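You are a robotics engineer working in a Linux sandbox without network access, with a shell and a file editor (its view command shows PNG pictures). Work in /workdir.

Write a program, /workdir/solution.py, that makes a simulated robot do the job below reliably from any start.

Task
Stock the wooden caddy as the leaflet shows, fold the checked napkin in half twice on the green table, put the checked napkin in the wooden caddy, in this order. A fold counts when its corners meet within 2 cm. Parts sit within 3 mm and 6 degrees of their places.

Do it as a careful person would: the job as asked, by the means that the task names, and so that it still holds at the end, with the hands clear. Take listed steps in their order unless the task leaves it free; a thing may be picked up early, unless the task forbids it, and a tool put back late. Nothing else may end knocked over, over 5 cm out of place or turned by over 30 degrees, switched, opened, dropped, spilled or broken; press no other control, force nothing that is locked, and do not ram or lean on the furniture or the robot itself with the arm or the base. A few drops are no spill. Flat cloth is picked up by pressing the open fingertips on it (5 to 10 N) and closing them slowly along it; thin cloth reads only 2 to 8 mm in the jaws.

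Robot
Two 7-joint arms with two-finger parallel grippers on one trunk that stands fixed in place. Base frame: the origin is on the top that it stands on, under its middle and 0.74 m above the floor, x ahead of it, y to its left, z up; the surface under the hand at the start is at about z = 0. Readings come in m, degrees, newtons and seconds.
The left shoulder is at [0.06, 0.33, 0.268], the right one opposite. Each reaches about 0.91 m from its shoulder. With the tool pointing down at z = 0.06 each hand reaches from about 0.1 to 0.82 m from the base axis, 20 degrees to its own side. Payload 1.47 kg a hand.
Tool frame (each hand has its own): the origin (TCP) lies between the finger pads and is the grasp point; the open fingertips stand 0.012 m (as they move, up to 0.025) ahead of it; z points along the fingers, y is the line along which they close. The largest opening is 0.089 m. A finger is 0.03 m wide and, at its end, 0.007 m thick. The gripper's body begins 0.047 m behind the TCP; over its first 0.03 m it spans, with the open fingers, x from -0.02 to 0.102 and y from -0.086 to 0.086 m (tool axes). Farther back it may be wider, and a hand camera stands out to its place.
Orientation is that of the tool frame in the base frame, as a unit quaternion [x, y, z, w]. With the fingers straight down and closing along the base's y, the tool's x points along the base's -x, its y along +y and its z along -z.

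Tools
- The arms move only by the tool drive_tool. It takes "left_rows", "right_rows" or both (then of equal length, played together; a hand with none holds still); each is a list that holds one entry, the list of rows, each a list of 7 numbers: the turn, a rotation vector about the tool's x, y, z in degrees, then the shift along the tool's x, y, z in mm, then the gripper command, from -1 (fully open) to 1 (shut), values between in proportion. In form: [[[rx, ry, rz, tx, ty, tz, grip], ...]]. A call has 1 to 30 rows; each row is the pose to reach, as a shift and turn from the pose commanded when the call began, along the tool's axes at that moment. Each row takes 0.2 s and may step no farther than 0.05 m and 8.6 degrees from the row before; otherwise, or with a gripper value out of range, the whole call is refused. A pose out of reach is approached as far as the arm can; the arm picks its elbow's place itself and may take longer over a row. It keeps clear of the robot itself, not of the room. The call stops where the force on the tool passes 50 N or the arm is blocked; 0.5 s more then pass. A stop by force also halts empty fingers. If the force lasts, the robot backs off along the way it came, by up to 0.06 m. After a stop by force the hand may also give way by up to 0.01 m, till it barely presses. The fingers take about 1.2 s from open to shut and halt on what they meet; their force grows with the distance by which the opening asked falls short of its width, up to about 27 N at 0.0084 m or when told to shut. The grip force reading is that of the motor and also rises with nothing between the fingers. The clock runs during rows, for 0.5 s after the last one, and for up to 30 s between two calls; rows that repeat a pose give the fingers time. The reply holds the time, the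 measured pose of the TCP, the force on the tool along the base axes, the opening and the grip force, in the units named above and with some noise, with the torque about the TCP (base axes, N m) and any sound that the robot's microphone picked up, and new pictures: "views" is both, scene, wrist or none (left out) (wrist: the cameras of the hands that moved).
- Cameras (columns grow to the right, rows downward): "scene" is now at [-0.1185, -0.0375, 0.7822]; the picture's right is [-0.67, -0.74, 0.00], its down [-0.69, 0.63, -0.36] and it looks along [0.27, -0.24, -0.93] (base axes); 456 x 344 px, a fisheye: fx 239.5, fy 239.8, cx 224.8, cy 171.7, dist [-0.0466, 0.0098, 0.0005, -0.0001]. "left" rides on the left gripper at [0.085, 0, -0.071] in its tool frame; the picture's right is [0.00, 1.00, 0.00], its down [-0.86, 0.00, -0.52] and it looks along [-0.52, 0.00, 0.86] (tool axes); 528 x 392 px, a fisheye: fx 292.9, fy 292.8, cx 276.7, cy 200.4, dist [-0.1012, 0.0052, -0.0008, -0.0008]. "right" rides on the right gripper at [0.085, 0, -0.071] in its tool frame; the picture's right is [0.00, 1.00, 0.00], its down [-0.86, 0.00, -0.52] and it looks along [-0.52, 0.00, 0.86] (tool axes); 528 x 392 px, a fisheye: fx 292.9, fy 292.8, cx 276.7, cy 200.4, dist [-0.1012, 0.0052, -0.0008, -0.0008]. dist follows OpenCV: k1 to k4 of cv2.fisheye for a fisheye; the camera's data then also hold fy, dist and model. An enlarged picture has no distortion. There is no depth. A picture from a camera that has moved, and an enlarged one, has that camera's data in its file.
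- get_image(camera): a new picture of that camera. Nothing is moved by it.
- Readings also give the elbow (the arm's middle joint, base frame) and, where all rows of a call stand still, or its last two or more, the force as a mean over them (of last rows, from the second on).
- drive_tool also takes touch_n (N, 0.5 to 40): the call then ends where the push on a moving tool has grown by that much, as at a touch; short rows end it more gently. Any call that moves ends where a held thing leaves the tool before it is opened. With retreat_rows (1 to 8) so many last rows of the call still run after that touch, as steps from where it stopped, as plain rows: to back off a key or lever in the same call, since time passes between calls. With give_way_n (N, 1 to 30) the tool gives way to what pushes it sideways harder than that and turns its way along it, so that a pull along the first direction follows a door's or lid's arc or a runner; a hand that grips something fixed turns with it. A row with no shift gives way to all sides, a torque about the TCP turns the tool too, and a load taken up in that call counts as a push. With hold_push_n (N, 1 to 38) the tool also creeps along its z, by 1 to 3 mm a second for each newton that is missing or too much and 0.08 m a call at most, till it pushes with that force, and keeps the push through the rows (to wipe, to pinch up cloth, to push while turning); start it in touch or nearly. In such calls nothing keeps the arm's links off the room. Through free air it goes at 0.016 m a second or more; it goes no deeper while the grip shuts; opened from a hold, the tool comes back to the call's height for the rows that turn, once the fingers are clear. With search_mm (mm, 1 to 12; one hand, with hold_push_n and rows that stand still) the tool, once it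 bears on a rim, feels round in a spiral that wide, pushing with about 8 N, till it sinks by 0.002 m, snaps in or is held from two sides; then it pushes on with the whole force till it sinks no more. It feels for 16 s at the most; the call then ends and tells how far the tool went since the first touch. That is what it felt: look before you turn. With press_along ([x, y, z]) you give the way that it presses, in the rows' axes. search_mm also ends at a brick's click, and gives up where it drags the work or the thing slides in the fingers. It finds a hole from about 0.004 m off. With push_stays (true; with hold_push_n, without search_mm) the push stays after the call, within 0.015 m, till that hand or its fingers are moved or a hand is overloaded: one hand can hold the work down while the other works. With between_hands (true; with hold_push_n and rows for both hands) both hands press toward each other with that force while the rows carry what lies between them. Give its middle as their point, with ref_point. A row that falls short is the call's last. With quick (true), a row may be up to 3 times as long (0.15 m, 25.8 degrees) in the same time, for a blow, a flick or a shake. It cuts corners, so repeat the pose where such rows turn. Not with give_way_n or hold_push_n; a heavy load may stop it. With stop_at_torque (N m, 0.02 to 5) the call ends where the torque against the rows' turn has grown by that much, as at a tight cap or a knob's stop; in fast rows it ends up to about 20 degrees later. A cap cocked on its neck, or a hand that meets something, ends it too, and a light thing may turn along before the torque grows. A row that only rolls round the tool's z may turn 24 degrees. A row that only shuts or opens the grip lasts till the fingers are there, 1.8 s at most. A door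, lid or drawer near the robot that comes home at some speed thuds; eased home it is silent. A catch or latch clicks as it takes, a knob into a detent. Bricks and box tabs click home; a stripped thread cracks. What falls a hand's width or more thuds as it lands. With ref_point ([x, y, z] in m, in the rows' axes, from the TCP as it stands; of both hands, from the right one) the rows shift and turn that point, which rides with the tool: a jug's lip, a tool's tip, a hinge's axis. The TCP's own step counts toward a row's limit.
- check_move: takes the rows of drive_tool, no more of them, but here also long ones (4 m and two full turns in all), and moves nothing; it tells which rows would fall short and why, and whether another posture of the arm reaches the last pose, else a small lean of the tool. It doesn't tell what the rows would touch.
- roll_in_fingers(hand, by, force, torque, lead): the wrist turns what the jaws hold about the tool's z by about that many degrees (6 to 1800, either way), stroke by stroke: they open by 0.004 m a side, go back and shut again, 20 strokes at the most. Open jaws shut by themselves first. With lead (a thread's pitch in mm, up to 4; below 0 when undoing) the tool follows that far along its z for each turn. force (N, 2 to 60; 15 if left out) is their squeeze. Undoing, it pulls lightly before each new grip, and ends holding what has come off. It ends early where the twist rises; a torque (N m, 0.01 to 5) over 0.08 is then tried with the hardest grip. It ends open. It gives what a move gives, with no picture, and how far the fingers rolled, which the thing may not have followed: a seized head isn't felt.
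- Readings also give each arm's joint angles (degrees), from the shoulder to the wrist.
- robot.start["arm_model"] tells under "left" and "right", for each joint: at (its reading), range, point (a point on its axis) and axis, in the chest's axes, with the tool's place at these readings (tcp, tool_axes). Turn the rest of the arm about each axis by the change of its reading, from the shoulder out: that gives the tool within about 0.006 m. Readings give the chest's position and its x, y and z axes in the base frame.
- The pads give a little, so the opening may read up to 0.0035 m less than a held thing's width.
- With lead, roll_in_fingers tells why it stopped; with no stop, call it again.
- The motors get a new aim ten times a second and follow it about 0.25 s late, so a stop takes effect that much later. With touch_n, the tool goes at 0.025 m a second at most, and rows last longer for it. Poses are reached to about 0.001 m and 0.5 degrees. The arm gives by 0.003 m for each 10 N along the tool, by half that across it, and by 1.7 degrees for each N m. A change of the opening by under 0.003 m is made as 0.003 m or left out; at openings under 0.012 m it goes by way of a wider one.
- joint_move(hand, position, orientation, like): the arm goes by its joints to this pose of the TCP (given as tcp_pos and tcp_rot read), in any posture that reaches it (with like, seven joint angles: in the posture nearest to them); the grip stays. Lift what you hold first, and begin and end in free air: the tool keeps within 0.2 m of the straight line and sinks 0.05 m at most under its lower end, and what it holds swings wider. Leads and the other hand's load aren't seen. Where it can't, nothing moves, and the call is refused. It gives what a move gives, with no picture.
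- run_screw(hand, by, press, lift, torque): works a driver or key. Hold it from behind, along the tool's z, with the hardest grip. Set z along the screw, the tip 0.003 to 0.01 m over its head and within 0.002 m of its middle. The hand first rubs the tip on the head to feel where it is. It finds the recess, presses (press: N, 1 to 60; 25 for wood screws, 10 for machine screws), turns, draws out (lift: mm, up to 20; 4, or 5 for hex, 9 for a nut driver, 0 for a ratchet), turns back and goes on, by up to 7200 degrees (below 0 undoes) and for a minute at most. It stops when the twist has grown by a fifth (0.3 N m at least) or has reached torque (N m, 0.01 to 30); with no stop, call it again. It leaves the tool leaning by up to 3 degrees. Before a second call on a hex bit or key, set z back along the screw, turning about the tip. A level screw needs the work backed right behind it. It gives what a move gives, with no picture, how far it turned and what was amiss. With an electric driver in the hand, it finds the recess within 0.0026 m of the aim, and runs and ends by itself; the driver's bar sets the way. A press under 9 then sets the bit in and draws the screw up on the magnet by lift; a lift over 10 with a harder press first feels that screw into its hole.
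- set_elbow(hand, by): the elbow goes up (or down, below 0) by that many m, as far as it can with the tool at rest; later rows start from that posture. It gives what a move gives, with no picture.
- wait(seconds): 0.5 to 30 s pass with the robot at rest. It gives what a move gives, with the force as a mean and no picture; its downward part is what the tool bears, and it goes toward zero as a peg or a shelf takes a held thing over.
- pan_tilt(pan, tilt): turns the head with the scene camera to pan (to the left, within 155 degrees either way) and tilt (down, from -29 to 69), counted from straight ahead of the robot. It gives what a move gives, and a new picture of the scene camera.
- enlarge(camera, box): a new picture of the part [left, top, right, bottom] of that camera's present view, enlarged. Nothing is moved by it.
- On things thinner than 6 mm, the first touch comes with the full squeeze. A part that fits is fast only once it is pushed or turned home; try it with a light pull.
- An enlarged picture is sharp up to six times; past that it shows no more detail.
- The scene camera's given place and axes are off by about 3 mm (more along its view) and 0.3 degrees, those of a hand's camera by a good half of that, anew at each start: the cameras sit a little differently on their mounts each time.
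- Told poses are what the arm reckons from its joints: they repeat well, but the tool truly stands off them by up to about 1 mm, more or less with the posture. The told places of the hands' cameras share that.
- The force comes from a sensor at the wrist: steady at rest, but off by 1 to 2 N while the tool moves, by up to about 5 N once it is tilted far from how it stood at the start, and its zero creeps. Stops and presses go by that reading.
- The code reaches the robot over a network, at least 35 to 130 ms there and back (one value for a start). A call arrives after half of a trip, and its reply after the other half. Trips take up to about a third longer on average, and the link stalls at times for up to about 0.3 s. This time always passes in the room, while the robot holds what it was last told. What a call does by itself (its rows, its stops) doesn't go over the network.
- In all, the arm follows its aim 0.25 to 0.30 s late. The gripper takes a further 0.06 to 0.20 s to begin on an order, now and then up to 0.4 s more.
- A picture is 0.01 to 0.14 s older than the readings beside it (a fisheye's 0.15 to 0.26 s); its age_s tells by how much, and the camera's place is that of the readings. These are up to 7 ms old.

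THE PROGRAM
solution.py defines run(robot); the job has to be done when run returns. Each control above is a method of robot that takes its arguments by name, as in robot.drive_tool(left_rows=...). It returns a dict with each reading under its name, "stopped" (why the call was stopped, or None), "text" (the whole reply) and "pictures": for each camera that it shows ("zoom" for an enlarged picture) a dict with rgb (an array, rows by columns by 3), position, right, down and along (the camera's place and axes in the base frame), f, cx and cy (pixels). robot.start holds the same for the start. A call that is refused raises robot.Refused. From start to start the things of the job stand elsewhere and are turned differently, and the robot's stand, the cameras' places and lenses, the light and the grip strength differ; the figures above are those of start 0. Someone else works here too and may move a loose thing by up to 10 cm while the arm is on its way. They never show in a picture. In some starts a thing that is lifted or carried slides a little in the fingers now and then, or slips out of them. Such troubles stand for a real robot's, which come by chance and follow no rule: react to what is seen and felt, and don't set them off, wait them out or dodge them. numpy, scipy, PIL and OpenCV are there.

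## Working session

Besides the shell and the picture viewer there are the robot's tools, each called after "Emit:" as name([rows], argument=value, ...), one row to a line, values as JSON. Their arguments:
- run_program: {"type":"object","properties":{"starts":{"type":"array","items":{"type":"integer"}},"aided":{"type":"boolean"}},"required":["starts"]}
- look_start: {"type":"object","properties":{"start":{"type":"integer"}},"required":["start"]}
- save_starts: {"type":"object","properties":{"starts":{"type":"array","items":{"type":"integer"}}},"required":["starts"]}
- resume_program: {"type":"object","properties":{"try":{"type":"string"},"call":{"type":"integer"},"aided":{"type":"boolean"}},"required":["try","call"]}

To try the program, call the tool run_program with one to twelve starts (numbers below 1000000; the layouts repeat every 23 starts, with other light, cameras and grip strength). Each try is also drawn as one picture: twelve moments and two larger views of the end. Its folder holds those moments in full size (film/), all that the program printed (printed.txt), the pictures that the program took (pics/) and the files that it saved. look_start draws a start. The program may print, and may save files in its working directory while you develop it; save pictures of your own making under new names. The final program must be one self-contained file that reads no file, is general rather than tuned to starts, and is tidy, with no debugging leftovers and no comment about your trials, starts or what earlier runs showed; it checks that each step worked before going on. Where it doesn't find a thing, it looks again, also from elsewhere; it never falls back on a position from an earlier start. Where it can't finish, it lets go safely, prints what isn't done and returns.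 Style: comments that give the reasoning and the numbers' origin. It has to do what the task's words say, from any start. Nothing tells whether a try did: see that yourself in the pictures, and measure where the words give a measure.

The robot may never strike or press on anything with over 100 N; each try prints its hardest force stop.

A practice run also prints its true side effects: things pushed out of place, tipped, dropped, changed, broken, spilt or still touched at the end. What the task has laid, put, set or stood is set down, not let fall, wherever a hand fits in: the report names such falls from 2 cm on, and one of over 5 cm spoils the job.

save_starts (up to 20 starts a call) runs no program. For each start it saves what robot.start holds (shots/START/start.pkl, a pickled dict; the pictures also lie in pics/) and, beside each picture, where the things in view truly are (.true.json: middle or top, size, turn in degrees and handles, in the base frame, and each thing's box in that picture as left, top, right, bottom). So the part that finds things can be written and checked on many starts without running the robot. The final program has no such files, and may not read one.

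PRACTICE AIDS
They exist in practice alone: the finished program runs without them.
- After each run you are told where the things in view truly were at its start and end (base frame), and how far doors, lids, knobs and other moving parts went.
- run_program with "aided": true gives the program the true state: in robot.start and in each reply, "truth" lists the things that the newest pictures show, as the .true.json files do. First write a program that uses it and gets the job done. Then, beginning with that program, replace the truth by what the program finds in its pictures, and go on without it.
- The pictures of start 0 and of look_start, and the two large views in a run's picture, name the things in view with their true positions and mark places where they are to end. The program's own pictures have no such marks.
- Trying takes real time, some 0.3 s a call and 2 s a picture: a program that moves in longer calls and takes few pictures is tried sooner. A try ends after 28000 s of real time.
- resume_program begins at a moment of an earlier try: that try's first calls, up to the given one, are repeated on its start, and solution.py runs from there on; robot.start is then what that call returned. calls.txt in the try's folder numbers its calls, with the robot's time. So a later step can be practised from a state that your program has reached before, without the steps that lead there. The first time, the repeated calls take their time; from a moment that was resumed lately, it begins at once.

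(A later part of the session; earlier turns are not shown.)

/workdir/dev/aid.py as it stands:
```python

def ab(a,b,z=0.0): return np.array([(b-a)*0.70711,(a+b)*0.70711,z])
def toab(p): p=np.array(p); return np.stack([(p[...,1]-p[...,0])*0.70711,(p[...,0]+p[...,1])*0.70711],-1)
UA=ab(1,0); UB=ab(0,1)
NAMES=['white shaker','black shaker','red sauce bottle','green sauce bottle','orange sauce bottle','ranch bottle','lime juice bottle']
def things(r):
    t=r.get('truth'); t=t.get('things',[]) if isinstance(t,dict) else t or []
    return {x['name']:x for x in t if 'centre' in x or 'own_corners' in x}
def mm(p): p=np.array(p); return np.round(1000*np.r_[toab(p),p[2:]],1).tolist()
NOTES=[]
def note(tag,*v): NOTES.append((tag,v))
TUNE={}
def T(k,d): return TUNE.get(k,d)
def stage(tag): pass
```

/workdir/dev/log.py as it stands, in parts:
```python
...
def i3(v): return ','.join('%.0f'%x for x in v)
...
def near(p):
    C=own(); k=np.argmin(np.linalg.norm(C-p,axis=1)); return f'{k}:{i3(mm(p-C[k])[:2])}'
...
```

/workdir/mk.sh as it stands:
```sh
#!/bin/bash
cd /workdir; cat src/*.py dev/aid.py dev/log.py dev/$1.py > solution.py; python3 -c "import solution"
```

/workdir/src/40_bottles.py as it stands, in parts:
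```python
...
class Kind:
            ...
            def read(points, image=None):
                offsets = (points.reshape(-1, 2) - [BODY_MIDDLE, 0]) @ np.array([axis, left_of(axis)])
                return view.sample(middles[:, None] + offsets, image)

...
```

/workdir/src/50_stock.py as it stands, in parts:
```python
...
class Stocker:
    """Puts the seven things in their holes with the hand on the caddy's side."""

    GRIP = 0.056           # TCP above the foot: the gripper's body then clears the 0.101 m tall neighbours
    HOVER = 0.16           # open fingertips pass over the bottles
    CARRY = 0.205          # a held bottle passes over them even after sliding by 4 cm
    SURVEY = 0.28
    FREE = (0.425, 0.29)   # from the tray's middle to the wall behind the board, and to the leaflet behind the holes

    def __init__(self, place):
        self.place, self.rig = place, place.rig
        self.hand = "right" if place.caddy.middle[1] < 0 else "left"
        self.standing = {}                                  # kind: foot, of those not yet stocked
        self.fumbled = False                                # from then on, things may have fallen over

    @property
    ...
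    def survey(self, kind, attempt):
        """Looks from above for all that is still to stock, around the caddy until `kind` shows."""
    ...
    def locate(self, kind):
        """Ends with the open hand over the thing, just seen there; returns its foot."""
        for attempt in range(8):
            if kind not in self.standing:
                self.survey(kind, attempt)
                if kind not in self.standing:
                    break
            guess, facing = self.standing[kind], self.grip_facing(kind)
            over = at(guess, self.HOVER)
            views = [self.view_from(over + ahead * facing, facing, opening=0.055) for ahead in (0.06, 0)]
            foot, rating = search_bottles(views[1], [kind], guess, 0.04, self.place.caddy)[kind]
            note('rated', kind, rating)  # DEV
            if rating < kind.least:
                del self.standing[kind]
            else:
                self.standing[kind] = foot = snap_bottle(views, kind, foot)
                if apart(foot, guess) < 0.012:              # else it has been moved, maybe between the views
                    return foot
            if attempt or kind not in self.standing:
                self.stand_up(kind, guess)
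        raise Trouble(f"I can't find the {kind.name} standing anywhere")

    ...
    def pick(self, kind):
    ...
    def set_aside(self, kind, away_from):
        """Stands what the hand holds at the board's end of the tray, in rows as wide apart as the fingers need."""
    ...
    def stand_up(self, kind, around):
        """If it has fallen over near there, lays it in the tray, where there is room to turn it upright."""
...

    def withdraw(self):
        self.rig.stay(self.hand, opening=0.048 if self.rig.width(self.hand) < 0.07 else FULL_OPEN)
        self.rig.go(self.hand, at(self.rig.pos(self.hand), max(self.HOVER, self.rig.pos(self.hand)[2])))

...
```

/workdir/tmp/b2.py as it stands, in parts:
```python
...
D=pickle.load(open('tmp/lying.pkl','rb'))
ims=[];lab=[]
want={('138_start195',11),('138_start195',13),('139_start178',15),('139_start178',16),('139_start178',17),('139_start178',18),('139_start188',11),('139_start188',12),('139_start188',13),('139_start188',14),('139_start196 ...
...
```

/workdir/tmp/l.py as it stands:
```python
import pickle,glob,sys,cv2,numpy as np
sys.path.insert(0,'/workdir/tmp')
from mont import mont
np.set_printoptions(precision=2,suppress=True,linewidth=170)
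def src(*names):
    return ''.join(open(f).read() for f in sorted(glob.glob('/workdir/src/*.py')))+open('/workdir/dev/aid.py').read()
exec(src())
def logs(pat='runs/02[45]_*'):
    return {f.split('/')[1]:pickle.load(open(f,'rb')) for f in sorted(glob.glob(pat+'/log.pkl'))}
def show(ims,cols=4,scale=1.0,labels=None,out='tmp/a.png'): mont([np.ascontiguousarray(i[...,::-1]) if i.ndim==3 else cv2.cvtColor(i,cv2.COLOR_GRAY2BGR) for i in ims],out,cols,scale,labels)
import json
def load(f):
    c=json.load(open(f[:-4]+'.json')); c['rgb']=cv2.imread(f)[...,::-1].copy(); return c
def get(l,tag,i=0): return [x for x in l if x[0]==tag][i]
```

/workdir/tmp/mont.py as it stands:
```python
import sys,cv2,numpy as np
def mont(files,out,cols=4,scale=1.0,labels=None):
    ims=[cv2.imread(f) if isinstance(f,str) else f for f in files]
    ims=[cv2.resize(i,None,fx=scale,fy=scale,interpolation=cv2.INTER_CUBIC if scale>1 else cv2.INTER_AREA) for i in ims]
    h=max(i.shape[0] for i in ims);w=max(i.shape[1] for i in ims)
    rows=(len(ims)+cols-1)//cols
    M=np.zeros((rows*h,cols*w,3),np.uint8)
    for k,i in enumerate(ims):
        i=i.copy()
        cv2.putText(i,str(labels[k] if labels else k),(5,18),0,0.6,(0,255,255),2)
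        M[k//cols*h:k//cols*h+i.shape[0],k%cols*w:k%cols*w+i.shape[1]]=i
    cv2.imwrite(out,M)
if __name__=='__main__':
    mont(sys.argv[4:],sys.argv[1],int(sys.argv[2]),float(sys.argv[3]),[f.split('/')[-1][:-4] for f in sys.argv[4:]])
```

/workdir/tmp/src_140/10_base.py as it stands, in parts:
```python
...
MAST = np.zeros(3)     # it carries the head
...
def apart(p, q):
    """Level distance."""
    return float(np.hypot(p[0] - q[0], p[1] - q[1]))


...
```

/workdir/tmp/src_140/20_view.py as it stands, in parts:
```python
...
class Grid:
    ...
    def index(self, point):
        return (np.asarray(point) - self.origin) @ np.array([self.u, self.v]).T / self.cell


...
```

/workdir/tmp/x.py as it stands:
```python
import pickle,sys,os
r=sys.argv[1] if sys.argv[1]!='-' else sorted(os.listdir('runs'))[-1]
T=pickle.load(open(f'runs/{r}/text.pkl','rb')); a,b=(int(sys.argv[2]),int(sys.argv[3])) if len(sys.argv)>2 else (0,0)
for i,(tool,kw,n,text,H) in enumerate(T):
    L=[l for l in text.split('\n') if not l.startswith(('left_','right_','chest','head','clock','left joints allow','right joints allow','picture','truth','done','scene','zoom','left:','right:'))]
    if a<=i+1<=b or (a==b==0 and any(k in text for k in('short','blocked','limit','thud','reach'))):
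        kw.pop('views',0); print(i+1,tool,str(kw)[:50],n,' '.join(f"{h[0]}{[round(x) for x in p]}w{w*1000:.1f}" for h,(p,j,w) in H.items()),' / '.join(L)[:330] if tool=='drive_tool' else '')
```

Emit:
run_program(starts=[178,188,196,194,210,211,212,213,214,215], aided=true)

```text
start 178: the program ran to its end; ended at 347 s after 229 calls; force stops 0; side effects: none; picture: runs/142_start178/film.png
truly, at the start (base frame, m): white shaker middle [0.717, -0.297, 0.048], turned 135.0 degrees; black shaker middle [0.674, -0.419, 0.048], turned 135.0 degrees; red sauce bottle middle [0.552, -0.462, 0.055], turned 135.0 degrees; green sauce bottle middle [0.729, -0.364, 0.055], turned 135.0 degrees; orange sauce bottle middle [0.607, -0.407, 0.055], turned 135.0 degrees; ranch bottle middle [0.662, -0.352, 0.055], turned 135.0 degrees; lime juice bottle middle [0.619, -0.474, 0.055], turned 135.0 degrees; checked napkin middle [0.194, 0.027, 0.014], its own corners [[0.247, 0.031, 0.001], [0.231, -0.055, 0.004], [0.12, -0.092, 0.001], [0.168, 0.155, 0.001]], 35% lying open; green table top [0.214, -0.26, 0.0], turned 135.0 degrees; wooden caddy top [0.508, -0.227, 0.006], turned 135.0 degrees; table caddy leaflet middle [0.272, -0.558, 0.133], turned 147.0 degrees; wooden caddy middle [0.486, -0.249, 0.015], turned 135.0 degrees; bottle board middle [0.654, -0.399, 0.004], turned 135.0 degrees
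truly, at the end (base frame, m): white shaker middle [0.479, -0.426, 0.048], turned 134.0 degrees; black shaker middle [0.45, -0.398, 0.048], turned 22.0 degrees; red sauce bottle middle [0.423, -0.368, 0.055], turned 135.0 degrees; green sauce bottle middle [0.394, -0.34, 0.055], turned 132.0 degrees; orange sauce bottle middle [0.367, -0.312, 0.055], turned 135.0 degrees; ranch bottle middle [0.338, -0.285, 0.055], turned 133.0 degrees; lime juice bottle middle [0.311, -0.256, 0.055], turned 135.0 degrees; checked napkin middle [0.194, 0.027, 0.014], its own corners [[0.247, 0.031, 0.001], [0.231, -0.055, 0.004], [0.12, -0.092, 0.001], [0.168, 0.155, 0.001]], 35% lying open; green table top [0.214, -0.26, 0.0], turned 135.0 degrees; wooden caddy top [0.508, -0.227, 0.006], turned 135.0 degrees; wooden caddy middle [0.486, -0.249, 0.015], turned 135.0 degrees; table caddy leaflet middle [0.272, -0.558, 0.133], turned 147.0 degrees; bottle board middle [0.653, -0.399, 0.004], turned 135.0 degrees; soup bowl middle [0.368, 0.679, 0.194], turned -135.0 degrees
IN0@33 DROP 1 41 Rpepp0.18 
 L pepp 0.51 -820,166 -50 [-835,166,15 t90] 
 L pepp 0.55 -829,164 -48 [-835,166,15 t90] 
 L pepp 0.81 -462,250 -138 [-461,243,21 t90] STOP stopped in row 5 (right hand): the held thing left the tool; the comma 
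 L pepp 0.85 -475,231 -136 [-474,225,21 t90] 
 L pepp 0.79 -475,233 -136 [-474,225,21 t90] IN1@122 IN2@140 short@141 IN3@158 search IN4@177 DROP 5 185 IN5@210 search IN6@229 elb-334@220 real 514

start 188: the program ran to its end; ended at 347 s after 233 calls; force stops 0; side effects: none; picture: runs/142_start188/film.png
truly, at the start (base frame, m): white shaker middle [0.717, -0.297, 0.048], turned 135.0 degrees; black shaker middle [0.674, -0.419, 0.048], turned 135.0 degrees; red sauce bottle middle [0.552, -0.462, 0.055], turned 135.0 degrees; green sauce bottle middle [0.729, -0.364, 0.055], turned 135.0 degrees; orange sauce bottle middle [0.607, -0.407, 0.055], turned 135.0 degrees; ranch bottle middle [0.662, -0.352, 0.055], turned 135.0 degrees; lime juice bottle middle [0.619, -0.474, 0.055], turned 135.0 degrees; checked napkin middle [0.194, 0.027, 0.014], its own corners [[0.247, 0.031, 0.001], [0.231, -0.055, 0.004], [0.12, -0.092, 0.001], [0.168, 0.155, 0.001]], 35% lying open; green table top [0.214, -0.26, 0.0], turned 135.0 degrees; wooden caddy top [0.508, -0.227, 0.006], turned 135.0 degrees; wooden caddy middle [0.486, -0.249, 0.015], turned 135.0 degrees; bottle board middle [0.654, -0.399, 0.004], turned 135.0 degrees; table caddy leaflet middle [0.186, -0.633, 0.133], turned 132.0 degrees
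truly, at the end (base frame, m): white shaker middle [0.479, -0.425, 0.048], turned 135.0 degrees; black shaker middle [0.45, -0.397, 0.048], turned 128.0 degrees; red sauce bottle middle [0.422, -0.369, 0.055], turned 136.0 degrees; green sauce bottle middle [0.394, -0.34, 0.055], turned 130.0 degrees; orange sauce bottle middle [0.367, -0.313, 0.055], turned 135.0 degrees; ranch bottle middle [0.338, -0.284, 0.055], turned -149.0 degrees; lime juice bottle middle [0.31, -0.256, 0.055], turned 135.0 degrees; checked napkin middle [0.194, 0.027, 0.014], its own corners [[0.247, 0.031, 0.001], [0.231, -0.055, 0.004], [0.12, -0.092, 0.001], [0.168, 0.155, 0.001]], 35% lying open; green table top [0.214, -0.26, 0.0], turned 135.0 degrees; wooden caddy top [0.508, -0.227, 0.006], turned 135.0 degrees; wooden caddy middle [0.486, -0.249, 0.015], turned 135.0 degrees; bottle board middle [0.654, -0.399, 0.004], turned 135.0 degrees; table caddy leaflet middle [0.186, -0.633, 0.133], turned 132.0 degrees; soup bowl middle [0.368, 0.679, 0.194], turned -135.0 degrees
IN0@33 DROP 1 41 IN1@66 IN2@84 short@85 DROP 3 92 short@96 IN3@117 IN4@135 DROP 5 143 Rranc0.16 Rranc0.28 
 L ranc 0.58 -631,216 -40 [-640,216,31 t112] 
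 L ranc 0.77 -658,210 130 [-640,216,31 t112] 
 L ranc 0.84 -658,211 128 [-640,216,31 t112] 
 L ranc 0.99 -462,250 -138 [-460,236,21 t90] IN5@215 IN6@233 elb-337@225 real 502

start 196: the program ran to its end; ended at 359 s after 247 calls; force stops 0; side effects: none; picture: runs/142_start196/film.png
truly, at the start (base frame, m): white shaker middle [0.717, -0.297, 0.048], turned 135.0 degrees; black shaker middle [0.674, -0.419, 0.048], turned 135.0 degrees; red sauce bottle middle [0.552, -0.462, 0.055], turned 135.0 degrees; green sauce bottle middle [0.729, -0.364, 0.055], turned 135.0 degrees; orange sauce bottle middle [0.607, -0.407, 0.055], turned 135.0 degrees; ranch bottle middle [0.662, -0.352, 0.055], turned 135.0 degrees; lime juice bottle middle [0.619, -0.474, 0.055], turned 135.0 degrees; checked napkin middle [0.194, 0.027, 0.014], its own corners [[0.247, 0.031, 0.001], [0.231, -0.055, 0.004], [0.12, -0.092, 0.001], [0.168, 0.155, 0.001]], 35% lying open; green table top [0.214, -0.26, 0.0], turned 135.0 degrees; wooden caddy top [0.508, -0.227, 0.006], turned 135.0 degrees; table caddy leaflet middle [0.359, -0.606, 0.133], turned 116.0 degrees; wooden caddy middle [0.486, -0.249, 0.015], turned 135.0 degrees; bottle board middle [0.654, -0.399, 0.004], turned 135.0 degrees
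truly, at the end (base frame, m): white shaker middle [0.48, -0.427, 0.048], turned 135.0 degrees; black shaker middle [0.451, -0.398, 0.048], turned 129.0 degrees; red sauce bottle middle [0.422, -0.37, 0.055], turned 135.0 degrees; green sauce bottle middle [0.394, -0.342, 0.055], turned 135.0 degrees; orange sauce bottle middle [0.367, -0.314, 0.055], turned 112.0 degrees; ranch bottle middle [0.337, -0.285, 0.055], turned 137.0 degrees; lime juice bottle middle [0.31, -0.258, 0.055], turned 141.0 degrees; checked napkin middle [0.194, 0.027, 0.014], its own corners [[0.247, 0.031, 0.001], [0.231, -0.055, 0.004], [0.12, -0.092, 0.001], [0.168, 0.155, 0.001]], 35% lying open; green table top [0.214, -0.26, 0.0], turned 135.0 degrees; wooden caddy top [0.507, -0.228, 0.006], turned 135.0 degrees; wooden caddy middle [0.486, -0.25, 0.015], turned 135.0 degrees; table caddy leaflet middle [0.359, -0.606, 0.133], turned 116.0 degrees; bottle board middle [0.654, -0.399, 0.004], turned 135.0 degrees; soup bowl middle [0.368, 0.679, 0.194], turned -135.0 degrees
IN0@33 DROP 1 41 IN1@66 IN2@84 short@85 search IN3@103 DROP 4 111 IN4@132 search IN5@151 DROP 6 159 Rlime0.13 
 L lime 0.59 -730,61 160 [-717,61,23 t90] 
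 L lime 0.83 -732,70 164 [-717,61,23 t90] 
 L lime 0.69 -729,69 160 [-717,61,23 t90] 
 L lime 0.77 -729,71 160 [-717,61,23 t90] 
 L lime 0.94 -462,250 -136 [-460,234,21 t90] IN6@247 elb-334@239 real 535

start 194: the program ran to its end; ended at 538 s after 370 calls; force stops 0; side effects: none; picture: runs/142_start194/film.png
truly, at the start (base frame, m): white shaker middle [0.717, -0.297, 0.048], turned 135.0 degrees; black shaker middle [0.674, -0.419, 0.048], turned 135.0 degrees; red sauce bottle middle [0.552, -0.462, 0.055], turned 135.0 degrees; green sauce bottle middle [0.729, -0.364, 0.055], turned 135.0 degrees; orange sauce bottle middle [0.607, -0.407, 0.055], turned 135.0 degrees; ranch bottle middle [0.662, -0.352, 0.055], turned 135.0 degrees; lime juice bottle middle [0.619, -0.474, 0.055], turned 135.0 degrees; checked napkin middle [0.194, 0.027, 0.014], its own corners [[0.247, 0.031, 0.001], [0.231, -0.056, 0.004], [0.12, -0.092, 0.001], [0.168, 0.155, 0.001]], 35% lying open; green table top [0.214, -0.26, 0.0], turned 135.0 degrees; wooden caddy top [0.508, -0.227, 0.006], turned 135.0 degrees; table caddy leaflet middle [0.296, -0.539, 0.133], turned 148.0 degrees; wooden caddy middle [0.486, -0.249, 0.015], turned 135.0 degrees; bottle board middle [0.654, -0.4, 0.004], turned 135.0 degrees
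truly, at the end (base frame, m): white shaker middle [0.477, -0.428, 0.048], turned 136.0 degrees; black shaker middle [0.449, -0.398, 0.048], turned -102.0 degrees; red sauce bottle middle [0.42, -0.371, 0.055], turned 135.0 degrees; green sauce bottle middle [0.392, -0.343, 0.055], turned 134.0 degrees; orange sauce bottle middle [0.365, -0.314, 0.055], turned 135.0 degrees; ranch bottle middle [0.336, -0.285, 0.055], turned 135.0 degrees; lime juice bottle middle [0.307, -0.258, 0.055], turned -130.0 degrees; checked napkin middle [0.194, 0.027, 0.014], its own corners [[0.247, 0.031, 0.001], [0.231, -0.056, 0.004], [0.12, -0.092, 0.001], [0.168, 0.155, 0.001]], 35% lying open; green table top [0.214, -0.26, 0.0], turned 135.0 degrees; wooden caddy top [0.506, -0.229, 0.006], turned 135.0 degrees; wooden caddy middle [0.484, -0.251, 0.015], turned 135.0 degrees; table caddy leaflet middle [0.296, -0.539, 0.133], turned 148.0 degrees; bottle board middle [0.654, -0.399, 0.004], turned 135.0 degrees; soup bowl middle [0.368, 0.679, 0.194], turned -135.0 degrees
IN0@33 DROP 1 41 Rpepp0.16 
 L pepp 0.50 -739,179 -170 [-716,189,23 t90] 
 L pepp 0.46 -739,179 -168 [-716,189,23 t90] short@57 
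 L pepp 0.44 -722,190 134 [-716,189,23 t90] 
 L pepp 0.55 -726,193 150 [-716,189,23 t90] 
 L pepp 0.49 -729,179 176 [-716,189,23 t90] 
 L pepp 0.53 -736,182 -178 [-716,189,23 t90] Rpepp0.20 
 L pepp 0.46 -729,193 142 [-716,189,23 t90] 
 L pepp 0.47 -733,196 152 [-716,189,23 t90] 
 L pepp 0.57 -724,190 150 [-716,189,23 t90] 
 L pepp 0.62 -723,190 150 [-716,189,23 t90] 
 L pepp 0.61 -723,192 142 [-716,189,23 t90] 
 L pepp 0.82 -458,251 -138 [-458,243,21 t90] Rpepp0.30 IN1@209 search IN2@228 Rmild0.28 DROP 3 236 Rmild0.21 Rmild0.26 search IN3@262 IN4@280 IN5@298 DROP 6 306 
 L lime 0.94 -595,120 126 [-581,124,21 t90] 
 L lime 0.96 -460,249 -138 [-460,233,21 t90] IN6@370 elb-330@362 real 847

start 210: the program ran to its end; ended at 401 s after 263 calls; force stops 0; side effects: none; picture: runs/142_start210/film.png
truly, at the start (base frame, m): white shaker middle [0.717, -0.297, 0.048], turned 135.0 degrees; black shaker middle [0.674, -0.419, 0.048], turned 135.0 degrees; red sauce bottle middle [0.552, -0.462, 0.055], turned 135.0 degrees; green sauce bottle middle [0.729, -0.364, 0.055], turned 135.0 degrees; orange sauce bottle middle [0.607, -0.407, 0.055], turned 135.0 degrees; ranch bottle middle [0.662, -0.352, 0.055], turned 135.0 degrees; lime juice bottle middle [0.619, -0.474, 0.055], turned 135.0 degrees; checked napkin middle [0.194, 0.027, 0.014], its own corners [[0.247, 0.031, 0.001], [0.231, -0.055, 0.004], [0.12, -0.092, 0.001], [0.168, 0.155, 0.001]], 35% lying open; green table top [0.214, -0.26, 0.0], turned 135.0 degrees; wooden caddy top [0.508, -0.227, 0.006], turned 135.0 degrees; table caddy leaflet middle [0.335, -0.607, 0.133], turned 139.0 degrees; wooden caddy middle [0.486, -0.249, 0.015], turned 135.0 degrees; bottle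 board middle [0.654, -0.399, 0.004], turned 135.0 degrees
truly, at the end (base frame, m): white shaker middle [0.48, -0.426, 0.048], turned 134.0 degrees; black shaker middle [0.451, -0.398, 0.048], turned -100.0 degrees; red sauce bottle middle [0.422, -0.368, 0.055], turned 135.0 degrees; green sauce bottle middle [0.394, -0.341, 0.055], turned 135.0 degrees; orange sauce bottle middle [0.367, -0.313, 0.055], turned 130.0 degrees; ranch bottle middle [0.338, -0.285, 0.055], turned 134.0 degrees; lime juice bottle middle [0.309, -0.256, 0.055], turned 136.0 degrees; checked napkin middle [0.194, 0.027, 0.014], its own corners [[0.247, 0.031, 0.001], [0.231, -0.055, 0.004], [0.12, -0.092, 0.001], [0.168, 0.155, 0.001]], 35% lying open; green table top [0.214, -0.26, 0.0], turned 135.0 degrees; wooden caddy top [0.508, -0.227, 0.006], turned 135.0 degrees; wooden caddy middle [0.486, -0.249, 0.015], turned 135.0 degrees; table caddy leaflet middle [0.335, -0.607, 0.133], turned 139.0 degrees; bottle board middle [0.654, -0.399, 0.004], turned 135.0 degrees; soup bowl middle [0.368, 0.679, 0.194], turned -135.0 degrees
IN0@33 DROP 1 41 Rpepp0.21 
 L pepp 0.63 -763,204 96 [-754,220,23 t90] 
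 L pepp 0.58 -767,206 100 [-754,220,23 t90] short@57 
 L pepp 0.58 -767,204 98 [-754,220,23 t90] 
 L pepp 0.64 -766,205 84 [-754,220,23 t90] 
 L pepp 0.71 -760,213 78 [-754,220,23 t90] 
 L pepp 0.86 -461,248 -138 [-460,242,21 t90] IN1@156 IN2@174 IN3@192 DROP 4 200 search IN4@226 IN5@244 search IN6@263 elb-346@254 real 572

start 211: the program ran to its end; ended at 118 s after 82 calls; force stops 0; side effects: none; picture: runs/142_start211/film.png
truly, at the start (base frame, m): white shaker middle [0.717, -0.297, 0.048], turned 135.0 degrees; black shaker middle [0.674, -0.419, 0.048], turned 135.0 degrees; red sauce bottle middle [0.552, -0.462, 0.055], turned 135.0 degrees; green sauce bottle middle [0.729, -0.364, 0.055], turned 135.0 degrees; orange sauce bottle middle [0.607, -0.407, 0.055], turned 135.0 degrees; ranch bottle middle [0.662, -0.352, 0.055], turned 135.0 degrees; lime juice bottle middle [0.619, -0.474, 0.055], turned 135.0 degrees; checked napkin middle [0.194, 0.027, 0.014], its own corners [[0.247, 0.031, 0.001], [0.231, -0.055, 0.004], [0.12, -0.092, 0.001], [0.168, 0.155, 0.001]], 35% lying open; green table top [0.214, -0.26, 0.0], turned 135.0 degrees; wooden caddy top [0.508, -0.227, 0.006], turned 135.0 degrees; table caddy leaflet middle [0.186, -0.633, 0.133], turned 132.0 degrees; wooden caddy middle [0.486, -0.249, 0.015], turned 135.0 degrees
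truly, at the end (base frame, m): white shaker middle [0.48, -0.426, 0.048], turned 134.0 degrees; black shaker middle [0.698, -0.358, 0.023], turned 157.0 degrees; red sauce bottle middle [0.552, -0.462, 0.055], turned 135.0 degrees; green sauce bottle middle [0.729, -0.364, 0.055], turned 135.0 degrees; orange sauce bottle middle [0.607, -0.407, 0.055], turned 135.0 degrees; ranch bottle middle [0.662, -0.352, 0.055], turned 135.0 degrees; lime juice bottle middle [0.619, -0.474, 0.055], turned 135.0 degrees; checked napkin middle [0.194, 0.027, 0.014], its own corners [[0.247, 0.031, 0.001], [0.231, -0.055, 0.004], [0.12, -0.092, 0.001], [0.168, 0.155, 0.001]], 35% lying open; green table top [0.214, -0.26, 0.0], turned 135.0 degrees; wooden caddy top [0.508, -0.227, 0.006], turned 135.0 degrees; bottle board middle [0.654, -0.399, 0.004], turned 135.0 degrees; wooden caddy middle [0.486, -0.249, 0.015], turned 135.0 degrees; soup bowl middle [0.368, 0.679, 0.194], turned -135.0 degrees
IN0@33 DROP 1 41 Rpepp0.16 
 L pepp 0.42 -764,221 48 [-747,240,23 t90] 
 L pepp 0.51 -735,100 -108 [-747,240,23 t90] TROUBLE I can't find the pepper standing anywhere elb-271@13 real 169

start 212: the program ran to its end; ended at 407 s after 266 calls; force stops 0; side effects: none; picture: runs/142_start212/film.png
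truly, at the start (base frame, m): white shaker middle [0.717, -0.297, 0.048], turned 135.0 degrees; black shaker middle [0.674, -0.419, 0.048], turned 135.0 degrees; red sauce bottle middle [0.552, -0.462, 0.055], turned 135.0 degrees; green sauce bottle middle [0.729, -0.364, 0.055], turned 135.0 degrees; orange sauce bottle middle [0.607, -0.407, 0.055], turned 135.0 degrees; ranch bottle middle [0.662, -0.352, 0.055], turned 135.0 degrees; lime juice bottle middle [0.619, -0.474, 0.055], turned 135.0 degrees; checked napkin middle [0.194, 0.027, 0.014], its own corners [[0.247, 0.031, 0.001], [0.231, -0.055, 0.004], [0.12, -0.092, 0.001], [0.168, 0.155, 0.001]], 35% lying open; green table top [0.214, -0.26, 0.0], turned 135.0 degrees; wooden caddy top [0.508, -0.227, 0.006], turned 135.0 degrees; wooden caddy middle [0.486, -0.249, 0.015], turned 135.0 degrees; table caddy leaflet middle [0.249, -0.62, 0.133], turned 119.0 degrees
truly, at the end (base frame, m): white shaker middle [0.479, -0.427, 0.048], turned 36.0 degrees; black shaker middle [0.452, -0.401, 0.048], turned 125.0 degrees; red sauce bottle middle [0.422, -0.371, 0.055], turned 136.0 degrees; green sauce bottle middle [0.394, -0.343, 0.055], turned 135.0 degrees; orange sauce bottle middle [0.366, -0.316, 0.055], turned 137.0 degrees; ranch bottle middle [0.337, -0.287, 0.055], turned 132.0 degrees; lime juice bottle middle [0.309, -0.259, 0.055], turned 135.0 degrees; checked napkin middle [0.194, 0.027, 0.014], its own corners [[0.247, 0.031, 0.001], [0.231, -0.055, 0.004], [0.12, -0.092, 0.001], [0.168, 0.155, 0.001]], 35% lying open; green table top [0.214, -0.26, 0.0], turned 135.0 degrees; wooden caddy top [0.507, -0.229, 0.006], turned 136.0 degrees; wooden caddy middle [0.485, -0.251, 0.015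], turned 136.0 degrees; table caddy leaflet middle [0.249, -0.62, 0.133], turned 119.0 degrees; bottle board middle [0.654, -0.399, 0.004], turned 135.0 degrees; soup bowl middle [0.368, 0.679, 0.194], turned -135.0 degrees
DROP 0 31 Rsalt0.23 
 L salt 0.62 -740,258 -112 [-742,253,23 t90] 
 L salt 0.64 -739,260 -112 [-742,253,23 t90] short@47 
 L salt 0.77 -745,262 -106 [-746,255,23 t90] 
 L salt 0.80 -745,262 -108 [-746,255,23 t90] 
 L salt 0.88 -464,249 -134 [-462,242,21 t90] IN0@129 DROP 1 137 search IN1@159 IN2@177 IN3@195 search IN4@214 DROP 5 222 IN5@247 search IN6@266 elb-342@257 real 606

start 213: the program ran to its end; ended at 247 s after 168 calls; force stops 0; side effects: caddy ranch broken; picture: runs/142_start213/film.png
truly, at the start (base frame, m): white shaker middle [0.717, -0.297, 0.048], turned 135.0 degrees; black shaker middle [0.674, -0.419, 0.048], turned 135.0 degrees; red sauce bottle middle [0.552, -0.462, 0.055], turned 135.0 degrees; green sauce bottle middle [0.729, -0.364, 0.055], turned 135.0 degrees; orange sauce bottle middle [0.607, -0.407, 0.055], turned 135.0 degrees; ranch bottle middle [0.662, -0.352, 0.055], turned 135.0 degrees; lime juice bottle middle [0.619, -0.474, 0.055], turned 135.0 degrees; checked napkin middle [0.194, 0.027, 0.014], its own corners [[0.247, 0.031, 0.001], [0.231, -0.055, 0.004], [0.12, -0.092, 0.001], [0.168, 0.155, 0.001]], 35% lying open; green table top [0.214, -0.26, 0.0], turned 135.0 degrees; wooden caddy top [0.508, -0.227, 0.006], turned 135.0 degrees; table caddy leaflet middle [0.313, -0.635, 0.133], turned 128.0 degrees; wooden caddy middle [0.486, -0.249, 0.015], turned 135.0 degrees; bottle board middle [0.654, -0.399, 0.004], turned 135.0 degrees
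truly, at the end (base frame, m): white shaker middle [0.479, -0.426, 0.048], turned 135.0 degrees; black shaker middle [0.45, -0.397, 0.048], turned -76.0 degrees; red sauce bottle middle [0.488, -0.554, 0.015], turned 6.0 degrees; green sauce bottle middle [0.729, -0.364, 0.055], turned 135.0 degrees; orange sauce bottle middle [0.575, -0.238, 0.053], turned 135.0 degrees; ranch bottle middle [-4.216, -13.364, -60.739], turned -115.0 degrees; lime juice bottle middle [0.519, -0.294, 0.053], turned 135.0 degrees; checked napkin middle [0.194, 0.027, 0.014], its own corners [[0.247, 0.031, 0.001], [0.231, -0.055, 0.004], [0.12, -0.092, 0.001], [0.168, 0.155, 0.001]], 35% lying open; green table top [0.214, -0.26, 0.0], turned 135.0 degrees; wooden caddy top [0.508, -0.227, 0.006], turned 135.0 degrees; bottle board middle [0.654, -0.399, 0.004], turned 135.0 degrees; table caddy leaflet middle [0.313, -0.635, 0.133], turned 128.0 degrees; wooden caddy middle [0.486, -0.249, 0.015], turned 135.0 degrees; soup bowl middle [0.368, 0.679, 0.194], turned -135.0 degrees
IN0@41 DROP 1 49 Rpepp0.15 
 L pepp 0.65 -768,199 82 [-759,210,23 t90] 
 L pepp 0.65 -768,197 80 [-759,210,23 t90] 
 L pepp 0.63 -768,197 80 [-759,210,23 t90] 
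 L pepp 0.86 -460,238 -136 [-460,231,21 t90] IN1@143 DROP 2 151 Rhot 0.00 
 L hot  0.92 -725,-36 -84 [-737,-47,15 t90] 
 L hot  0.94 -723,-36 -84 [-737,-47,15 t90] TROUBLE the hot sauce has fallen over, and I can't stand it up elb-263@10 real 332

start 214: the program ran to its end; ended at 350 s after 223 calls; force stops 0; side effects: none; picture: runs/142_start214/film.png
truly, at the start (base frame, m): white shaker middle [0.717, -0.297, 0.048], turned 135.0 degrees; black shaker middle [0.674, -0.419, 0.048], turned 135.0 degrees; red sauce bottle middle [0.552, -0.462, 0.055], turned 135.0 degrees; green sauce bottle middle [0.729, -0.364, 0.055], turned 135.0 degrees; orange sauce bottle middle [0.607, -0.407, 0.055], turned 135.0 degrees; ranch bottle middle [0.662, -0.352, 0.055], turned 135.0 degrees; lime juice bottle middle [0.619, -0.474, 0.055], turned 135.0 degrees; checked napkin middle [0.194, 0.027, 0.014], its own corners [[0.247, 0.031, 0.001], [0.231, -0.055, 0.004], [0.12, -0.092, 0.001], [0.168, 0.155, 0.001]], 35% lying open; green table top [0.214, -0.26, 0.0], turned 135.0 degrees; wooden caddy top [0.508, -0.227, 0.006], turned 135.0 degrees; table caddy leaflet middle [0.298, -0.668, 0.133], turned 149.0 degrees; wooden caddy middle [0.486, -0.249, 0.015], turned 135.0 degrees; bottle board middle [0.654, -0.399, 0.004], turned 135.0 degrees
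truly, at the end (base frame, m): white shaker middle [0.476, -0.425, 0.048], turned 135.0 degrees; black shaker middle [0.447, -0.396, 0.048], turned 30.0 degrees; red sauce bottle middle [0.42, -0.368, 0.055], turned 128.0 degrees; green sauce bottle middle [0.391, -0.339, 0.055], turned 135.0 degrees; orange sauce bottle middle [0.363, -0.311, 0.055], turned 135.0 degrees; ranch bottle middle [0.334, -0.283, 0.055], turned 129.0 degrees; lime juice bottle middle [0.306, -0.255, 0.055], turned 135.0 degrees; checked napkin middle [0.194, 0.027, 0.014], its own corners [[0.247, 0.031, 0.001], [0.231, -0.055, 0.004], [0.12, -0.092, 0.001], [0.168, 0.155, 0.001]], 35% lying open; green table top [0.214, -0.26, 0.0], turned 135.0 degrees; wooden caddy top [0.505, -0.226, 0.006], turned 135.0 degrees; wooden caddy middle [0.483, -0.248, 0.015], turned 135.0 degrees; bottle board middle [0.654, -0.399, 0.004], turned 135.0 degrees; table caddy leaflet middle [0.298, -0.668, 0.133], turned 149.0 degrees; soup bowl middle [0.368, 0.679, 0.194], turned -135.0 degrees
IN0@33 DROP 1 41 Rpepp0.16 
 L pepp 0.63 -827,180 -46 [-834,181,15 t90] 
 L pepp 0.60 -827,180 -44 [-834,181,15 t90] 
 L pepp 0.82 -462,245 -138 [-460,240,21 t90] IN1@105 DROP 2 113 IN2@134 short@135 search IN3@153 search IN4@172 DROP 5 180 IN5@205 IN6@223 elb-342@215 real 509

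start 215: the program ran to its end; ended at 308 s after 210 calls; force stops 0; side effects: none; picture: runs/142_start215/film.png
truly, at the start (base frame, m): white shaker middle [0.717, -0.297, 0.048], turned 135.0 degrees; black shaker middle [0.674, -0.419, 0.048], turned 135.0 degrees; red sauce bottle middle [0.552, -0.462, 0.055], turned 135.0 degrees; green sauce bottle middle [0.729, -0.364, 0.055], turned 135.0 degrees; orange sauce bottle middle [0.607, -0.407, 0.055], turned 135.0 degrees; ranch bottle middle [0.662, -0.352, 0.055], turned 135.0 degrees; lime juice bottle middle [0.619, -0.474, 0.055], turned 135.0 degrees; checked napkin middle [0.194, 0.027, 0.014], its own corners [[0.247, 0.031, 0.001], [0.231, -0.055, 0.004], [0.12, -0.092, 0.001], [0.168, 0.155, 0.001]], 35% lying open; green table top [0.214, -0.26, 0.0], turned 135.0 degrees; wooden caddy top [0.508, -0.227, 0.006], turned 135.0 degrees; table caddy leaflet middle [0.309, -0.598, 0.133], turned 115.0 degrees; wooden caddy middle [0.486, -0.249, 0.015], turned 135.0 degrees; bottle board middle [0.654, -0.399, 0.004], turned 135.0 degrees
truly, at the end (base frame, m): white shaker middle [0.48, -0.425, 0.048], turned 135.0 degrees; black shaker middle [0.451, -0.397, 0.048], turned 43.0 degrees; red sauce bottle middle [0.423, -0.369, 0.055], turned 123.0 degrees; green sauce bottle middle [0.394, -0.341, 0.055], turned 135.0 degrees; orange sauce bottle middle [0.366, -0.312, 0.055], turned 135.0 degrees; ranch bottle middle [0.338, -0.284, 0.055], turned 135.0 degrees; lime juice bottle middle [0.31, -0.255, 0.055], turned 135.0 degrees; checked napkin middle [0.194, 0.027, 0.014], its own corners [[0.247, 0.031, 0.001], [0.231, -0.055, 0.004], [0.12, -0.092,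 0.001], [0.168, 0.155, 0.001]], 35% lying open; green table top [0.214, -0.26, 0.0], turned 135.0 degrees; wooden caddy top [0.508, -0.227, 0.006], turned 135.0 degrees; wooden caddy middle [0.486, -0.249, 0.015], turned 135.0 degrees; table caddy leaflet middle [0.309, -0.598, 0.133], turned 115.0 degrees; bottle board middle [0.654, -0.399, 0.004], turned 135.0 degrees; soup bowl middle [0.368, 0.679, 0.194], turned -135.0 degrees
IN0@33 DROP 1 41 Rpepp0.16 
 L pepp 0.61 -828,190 -48 [-835,189,15 t90] 
 L pepp 0.61 -828,190 -48 [-835,189,15 t90] 
 L pepp 0.80 -453,250 -138 [-453,242,21 t90] IN1@105 DROP 2 113 IN2@138 short@139 IN3@156 IN4@174 IN5@192 IN6@210 elb-330@202 real 443
```

```bash
cd /workdir && cat > tmp/c1.py <<'EOF'
exec(open('tmp/l.py').read())
ims=[];lab=[]
for r,idx in eval(sys.argv[1]):
    L,N=pickle.load(open(f'runs/{r}/log.pkl','rb'))
    for i in idx:
        if i>=len(L): continue
        c,p,t,h=L[i]; ims.append(cv2.resize(np.clip(p['rgb']*1.25,0,255).astype(np.uint8),(528,392))); lab.append(f'{r[-3:]} {i} {c}')
        print(r[-3:],i,i3(mm(h['right'][0])) ,' '.join(f"{n[:3]}{i3(mm(t[n]['centre']))}t{t[n]['tilt']}" for n in NAMES if n in t and t[n]['tilt']>5))
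show(ims,4,0.65,lab)
EOF
sed -i 's/^ims=\[\];lab=\[\]/i3=lambda v:",".join("%.0f"%x for x in v)\nims=[];lab=[]/' tmp/c1.py; python3 tmp/c1.py "[('142_start213',[7,8,9,10,11,12,13,14]),('142_start211',[11,12,13,14])]"; python3 tmp/x.py 142_start213 22 42 | cut -c1-200
```

```text
213 7 -719,158,279 
213 8 -774,306,160 
213 9 -714,299,159 
213 10 -639,36,204 
213 11 -690,44,205 
213 12 -832,186,159 
213 13 -771,180,160 
213 14 -832,187,160 bla-759,210,23t90 ran-6469,-12431,-60739t89
211 11 -836,186,160 bla-747,240,23t90
211 12 -776,180,159 bla-747,240,23t90
211 13 -826,185,204 bla-747,240,23t90
211 14 -720,278,280 bla-747,240,23t90
22 drive_tool {} [8] l[-43, 467, 380]w88.7 r[-719, 158, 279]w88.7 
23 get_image {'camera': 'right'} [] l[-43, 467, 380]w88.7 r[-719, 158, 279]w88.7 
24 drive_tool {} [7] l[-43, 467, 380]w88.7 r[-774, 306, 160]w54.7 
25 get_image {'camera': 'right'} [] l[-43, 467, 380]w88.7 r[-774, 306, 160]w54.7 
26 drive_tool {} [4] l[-42, 467, 380]w88.7 r[-714, 299, 159]w54.7 
27 get_image {'camera': 'right'} [] l[-42, 467, 380]w88.7 r[-714, 299, 159]w54.7 
28 drive_tool {} [1] l[-43, 467, 380]w88.7 r[-718, 298, 140]w54.7 
29 drive_tool {'touch_n': 6} [2] l[-43, 467, 380]w88.7 r[-716, 298, 64]w54.7 
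30 drive_tool {} [1] l[-43, 467, 380]w88.7 r[-716, 298, 64]w29.6 
31 drive_tool {} [4] l[-43, 467, 380]w88.7 r[-716, 298, 203]w29.6 
32 drive_tool {} [1] l[-43, 467, 380]w88.7 r[-716, 298, 207]w29.6 
33 drive_tool {} [9] l[-43, 467, 380]w88.7 r[-639, 36, 204]w29.6 
34 get_image {'camera': 'right'} [] l[-43, 467, 380]w88.7 r[-639, 36, 204]w29.6 
35 drive_tool {} [2] l[-43, 467, 380]w88.7 r[-640, 39, 140]w29.6 
36 drive_tool {} [1] l[-43, 467, 380]w88.7 r[-640, 39, 135]w29.6 
37 drive_tool {'touch_n': 5} [2] l[-43, 467, 380]w88.7 r[-640, 38, 63]w29.6 stopped in row 2 (right hand): the force on the tool changed by as much as was asked; the commanded pose now lies on the row
38 drive_tool {} [1] l[-43, 467, 380]w88.7 r[-640, 38, 63]w47.7 
39 drive_tool {} [3] l[-43, 467, 380]w88.7 r[-639, 38, 160]w47.7 
40 drive_tool {} [4] l[-43, 467, 380]w88.7 r[-690, 44, 205]w47.7 
41 get_image {'camera': 'right'} [] l[-43, 467, 380]w88.7 r[-690, 44, 205]w47.7 
42 drive_tool {} [8] l[-43, 467, 380]w88.7 r[-832, 186, 159]w54.7 
```

View /workdir/tmp/a.png

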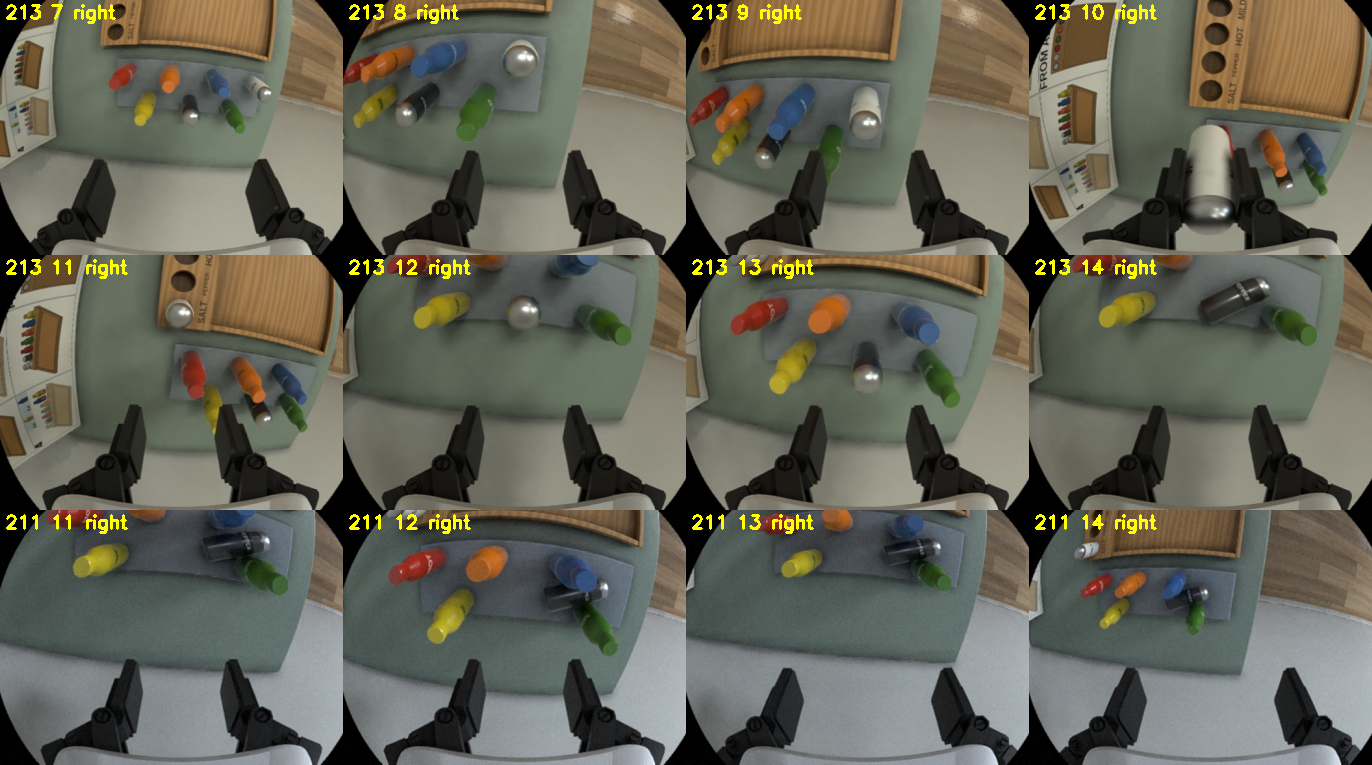

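```bash
cd /workdir && python3 - <<'EOF'
p='src/50_stock.py'; s=open(p).read()
def rep(a,b):
    global s
    assert s.count(a)==1,(s.count(a),a)
    s=s.replace(a,b)
rep("FREE = (0.425, 0.29) ","FREE = (0.425, 0.35) ")
rep('''        for attempt in range(8):
            if kind not in self.standing:
                self.survey(kind, attempt)
                if kind not in self.standing:
                    break
''','''        guess = None
        for attempt in range(8):
            if kind not in self.standing:
                self.survey(kind, attempt)
            if kind not in self.standing and self.fumbled and guess is not None:
                self.uncover(kind, guess)
            if kind not in self.standing:
                break
''')
rep('''    def withdraw(self):''','''    def uncover(self, kind, around):
        """Fallen among others, it is hidden by them and mirrors their colours; so they are set aside one by one."""
        for other in sorted(self.standing, key=lambda other: apart(self.standing[other], around)):
            if kind not in self.standing and apart(self.standing.get(other, MAST), around) < 0.1 and self.pick(other):
                self.set_aside(other, around)
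                self.stand_up(kind, around)

    def withdraw(self):''')
open(p,'w').write(s)
EOF
./mkp.sh e34 "dict(first=1,last=3)"; python3 tmp/x.py 142_start211 40 46 | cut -c1-150
```

```text
40 drive_tool {} [1] l[-42, 467, 380]w88.9 r[-775, 181, 56]w29.5 
41 drive_tool {} [4] l[-42, 467, 380]w88.9 r[-776, 180, 205]w29.5 
42 drive_tool {} [2] l[-42, 467, 380]w88.9 r[-776, 180, 150]w29.5 
43 drive_tool {} [1] l[-42, 467, 380]w88.9 r[-776, 180, 150]w49.7 
44 drive_tool {} [2] l[-42, 467, 380]w88.9 r[-776, 180, 206]w49.7 
45 drive_tool {} [4] l[-42, 467, 380]w88.9 r[-836, 186, 160]w54.7 
46 get_image {'camera': 'right'} [] l[-42, 467, 380]w88.9 r[-836, 186, 160]w54.7 
```

```bash
cd /workdir && python3 - <<'EOF'
p='src/50_stock.py'; s=open(p).read()
a=s.index('        for other in sorted(self.standing, key'); b=s.index('    def withdraw(self):')
s=s[:a]+'''        near = {other: apart(foot, around) for other, foot in self.standing.items() if apart(foot, around) < 0.1}
        for other in sorted(near, key=near.get):
            if self.pick(other):
                self.set_aside(other, around)
            self.stand_up(kind, around)
            if kind in self.standing:
                return

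'''+s[b:]
open(p,'w').write(s)
EOF
./mkp.sh e34 "dict(first=1,last=3)"
```

```text
(no output)
```

Emit:
resume_program(try="142_start211", call=44, aided=false)

```text
start 211: the program ran to its end; ended at 302 s after 159 calls; force stops 0; side effects: none; picture: runs/143_start211/film.png
truly, at the start (base frame, m): white shaker middle [0.717, -0.297, 0.048], turned 135.0 degrees; black shaker middle [0.674, -0.419, 0.048], turned 135.0 degrees; red sauce bottle middle [0.552, -0.462, 0.055], turned 135.0 degrees; green sauce bottle middle [0.729, -0.364, 0.055], turned 135.0 degrees; orange sauce bottle middle [0.607, -0.407, 0.055], turned 135.0 degrees; ranch bottle middle [0.662, -0.352, 0.055], turned 135.0 degrees; lime juice bottle middle [0.619, -0.474, 0.055], turned 135.0 degrees; checked napkin middle [0.194, 0.027, 0.014], its own corners [[0.247, 0.031, 0.001], [0.231, -0.055, 0.004], [0.12, -0.092, 0.001], [0.168, 0.155, 0.001]], 35% lying open; green table top [0.214, -0.26, 0.0], turned 135.0 degrees; wooden caddy top [0.508, -0.227, 0.006], turned 135.0 degrees; table caddy leaflet middle [0.186, -0.633, 0.133], turned 132.0 degrees; wooden caddy middle [0.486, -0.249, 0.015], turned 135.0 degrees
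truly, at the end (base frame, m): white shaker middle [0.48, -0.426, 0.048], turned 134.0 degrees; black shaker middle [0.45, -0.398, 0.048], turned -102.0 degrees; red sauce bottle middle [0.423, -0.37, 0.055], turned 135.0 degrees; green sauce bottle middle [0.53, -0.363, 0.053], turned 135.0 degrees; orange sauce bottle middle [0.576, -0.238, 0.053], turned 135.0 degrees; ranch bottle middle [0.519, -0.294, 0.053], turned 135.0 degrees; lime juice bottle middle [0.619, -0.474, 0.055], turned 135.0 degrees; checked napkin middle [0.194, 0.027, 0.014], its own corners [[0.247, 0.031, 0.001], [0.231, -0.055, 0.004], [0.12, -0.092, 0.001], [0.168, 0.155, 0.001]], 35% lying open; green table top [0.214, -0.26, 0.0], turned 135.0 degrees; wooden caddy top [0.508, -0.227, 0.006], turned 135.0 degrees; wooden caddy middle [0.486, -0.249, 0.015], turned 135.0 degrees; bottle board middle [0.654, -0.399, 0.004], turned 135.0 degrees; table caddy leaflet middle [0.186, -0.633, 0.133], turned 132.0 degrees; soup bowl middle [0.368, 0.679, 0.194], turned -135.0 degrees
Rpepp0.17 
 L pepp 0.41 -762,220 46  
 L pepp 0.54 -737,99 64  
 L pepp 0.52 -743,235 66  
 L pepp 0.52 -754,225 66  short@76 
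 L pepp 0.62 -741,235 66  
 L pepp 0.76 -461,252 -138  IN1@141 IN2@159 elb-243@26 real 567
```

```bash
cd /workdir && cp -r src tmp/src_143 && ./mk.sh full && cat dev/full.py
```

```text
_run=run
def run(robot):
    try: _run(robot)
    except Exception: say(traceback.format_exc()[-600:])
    finish()
```

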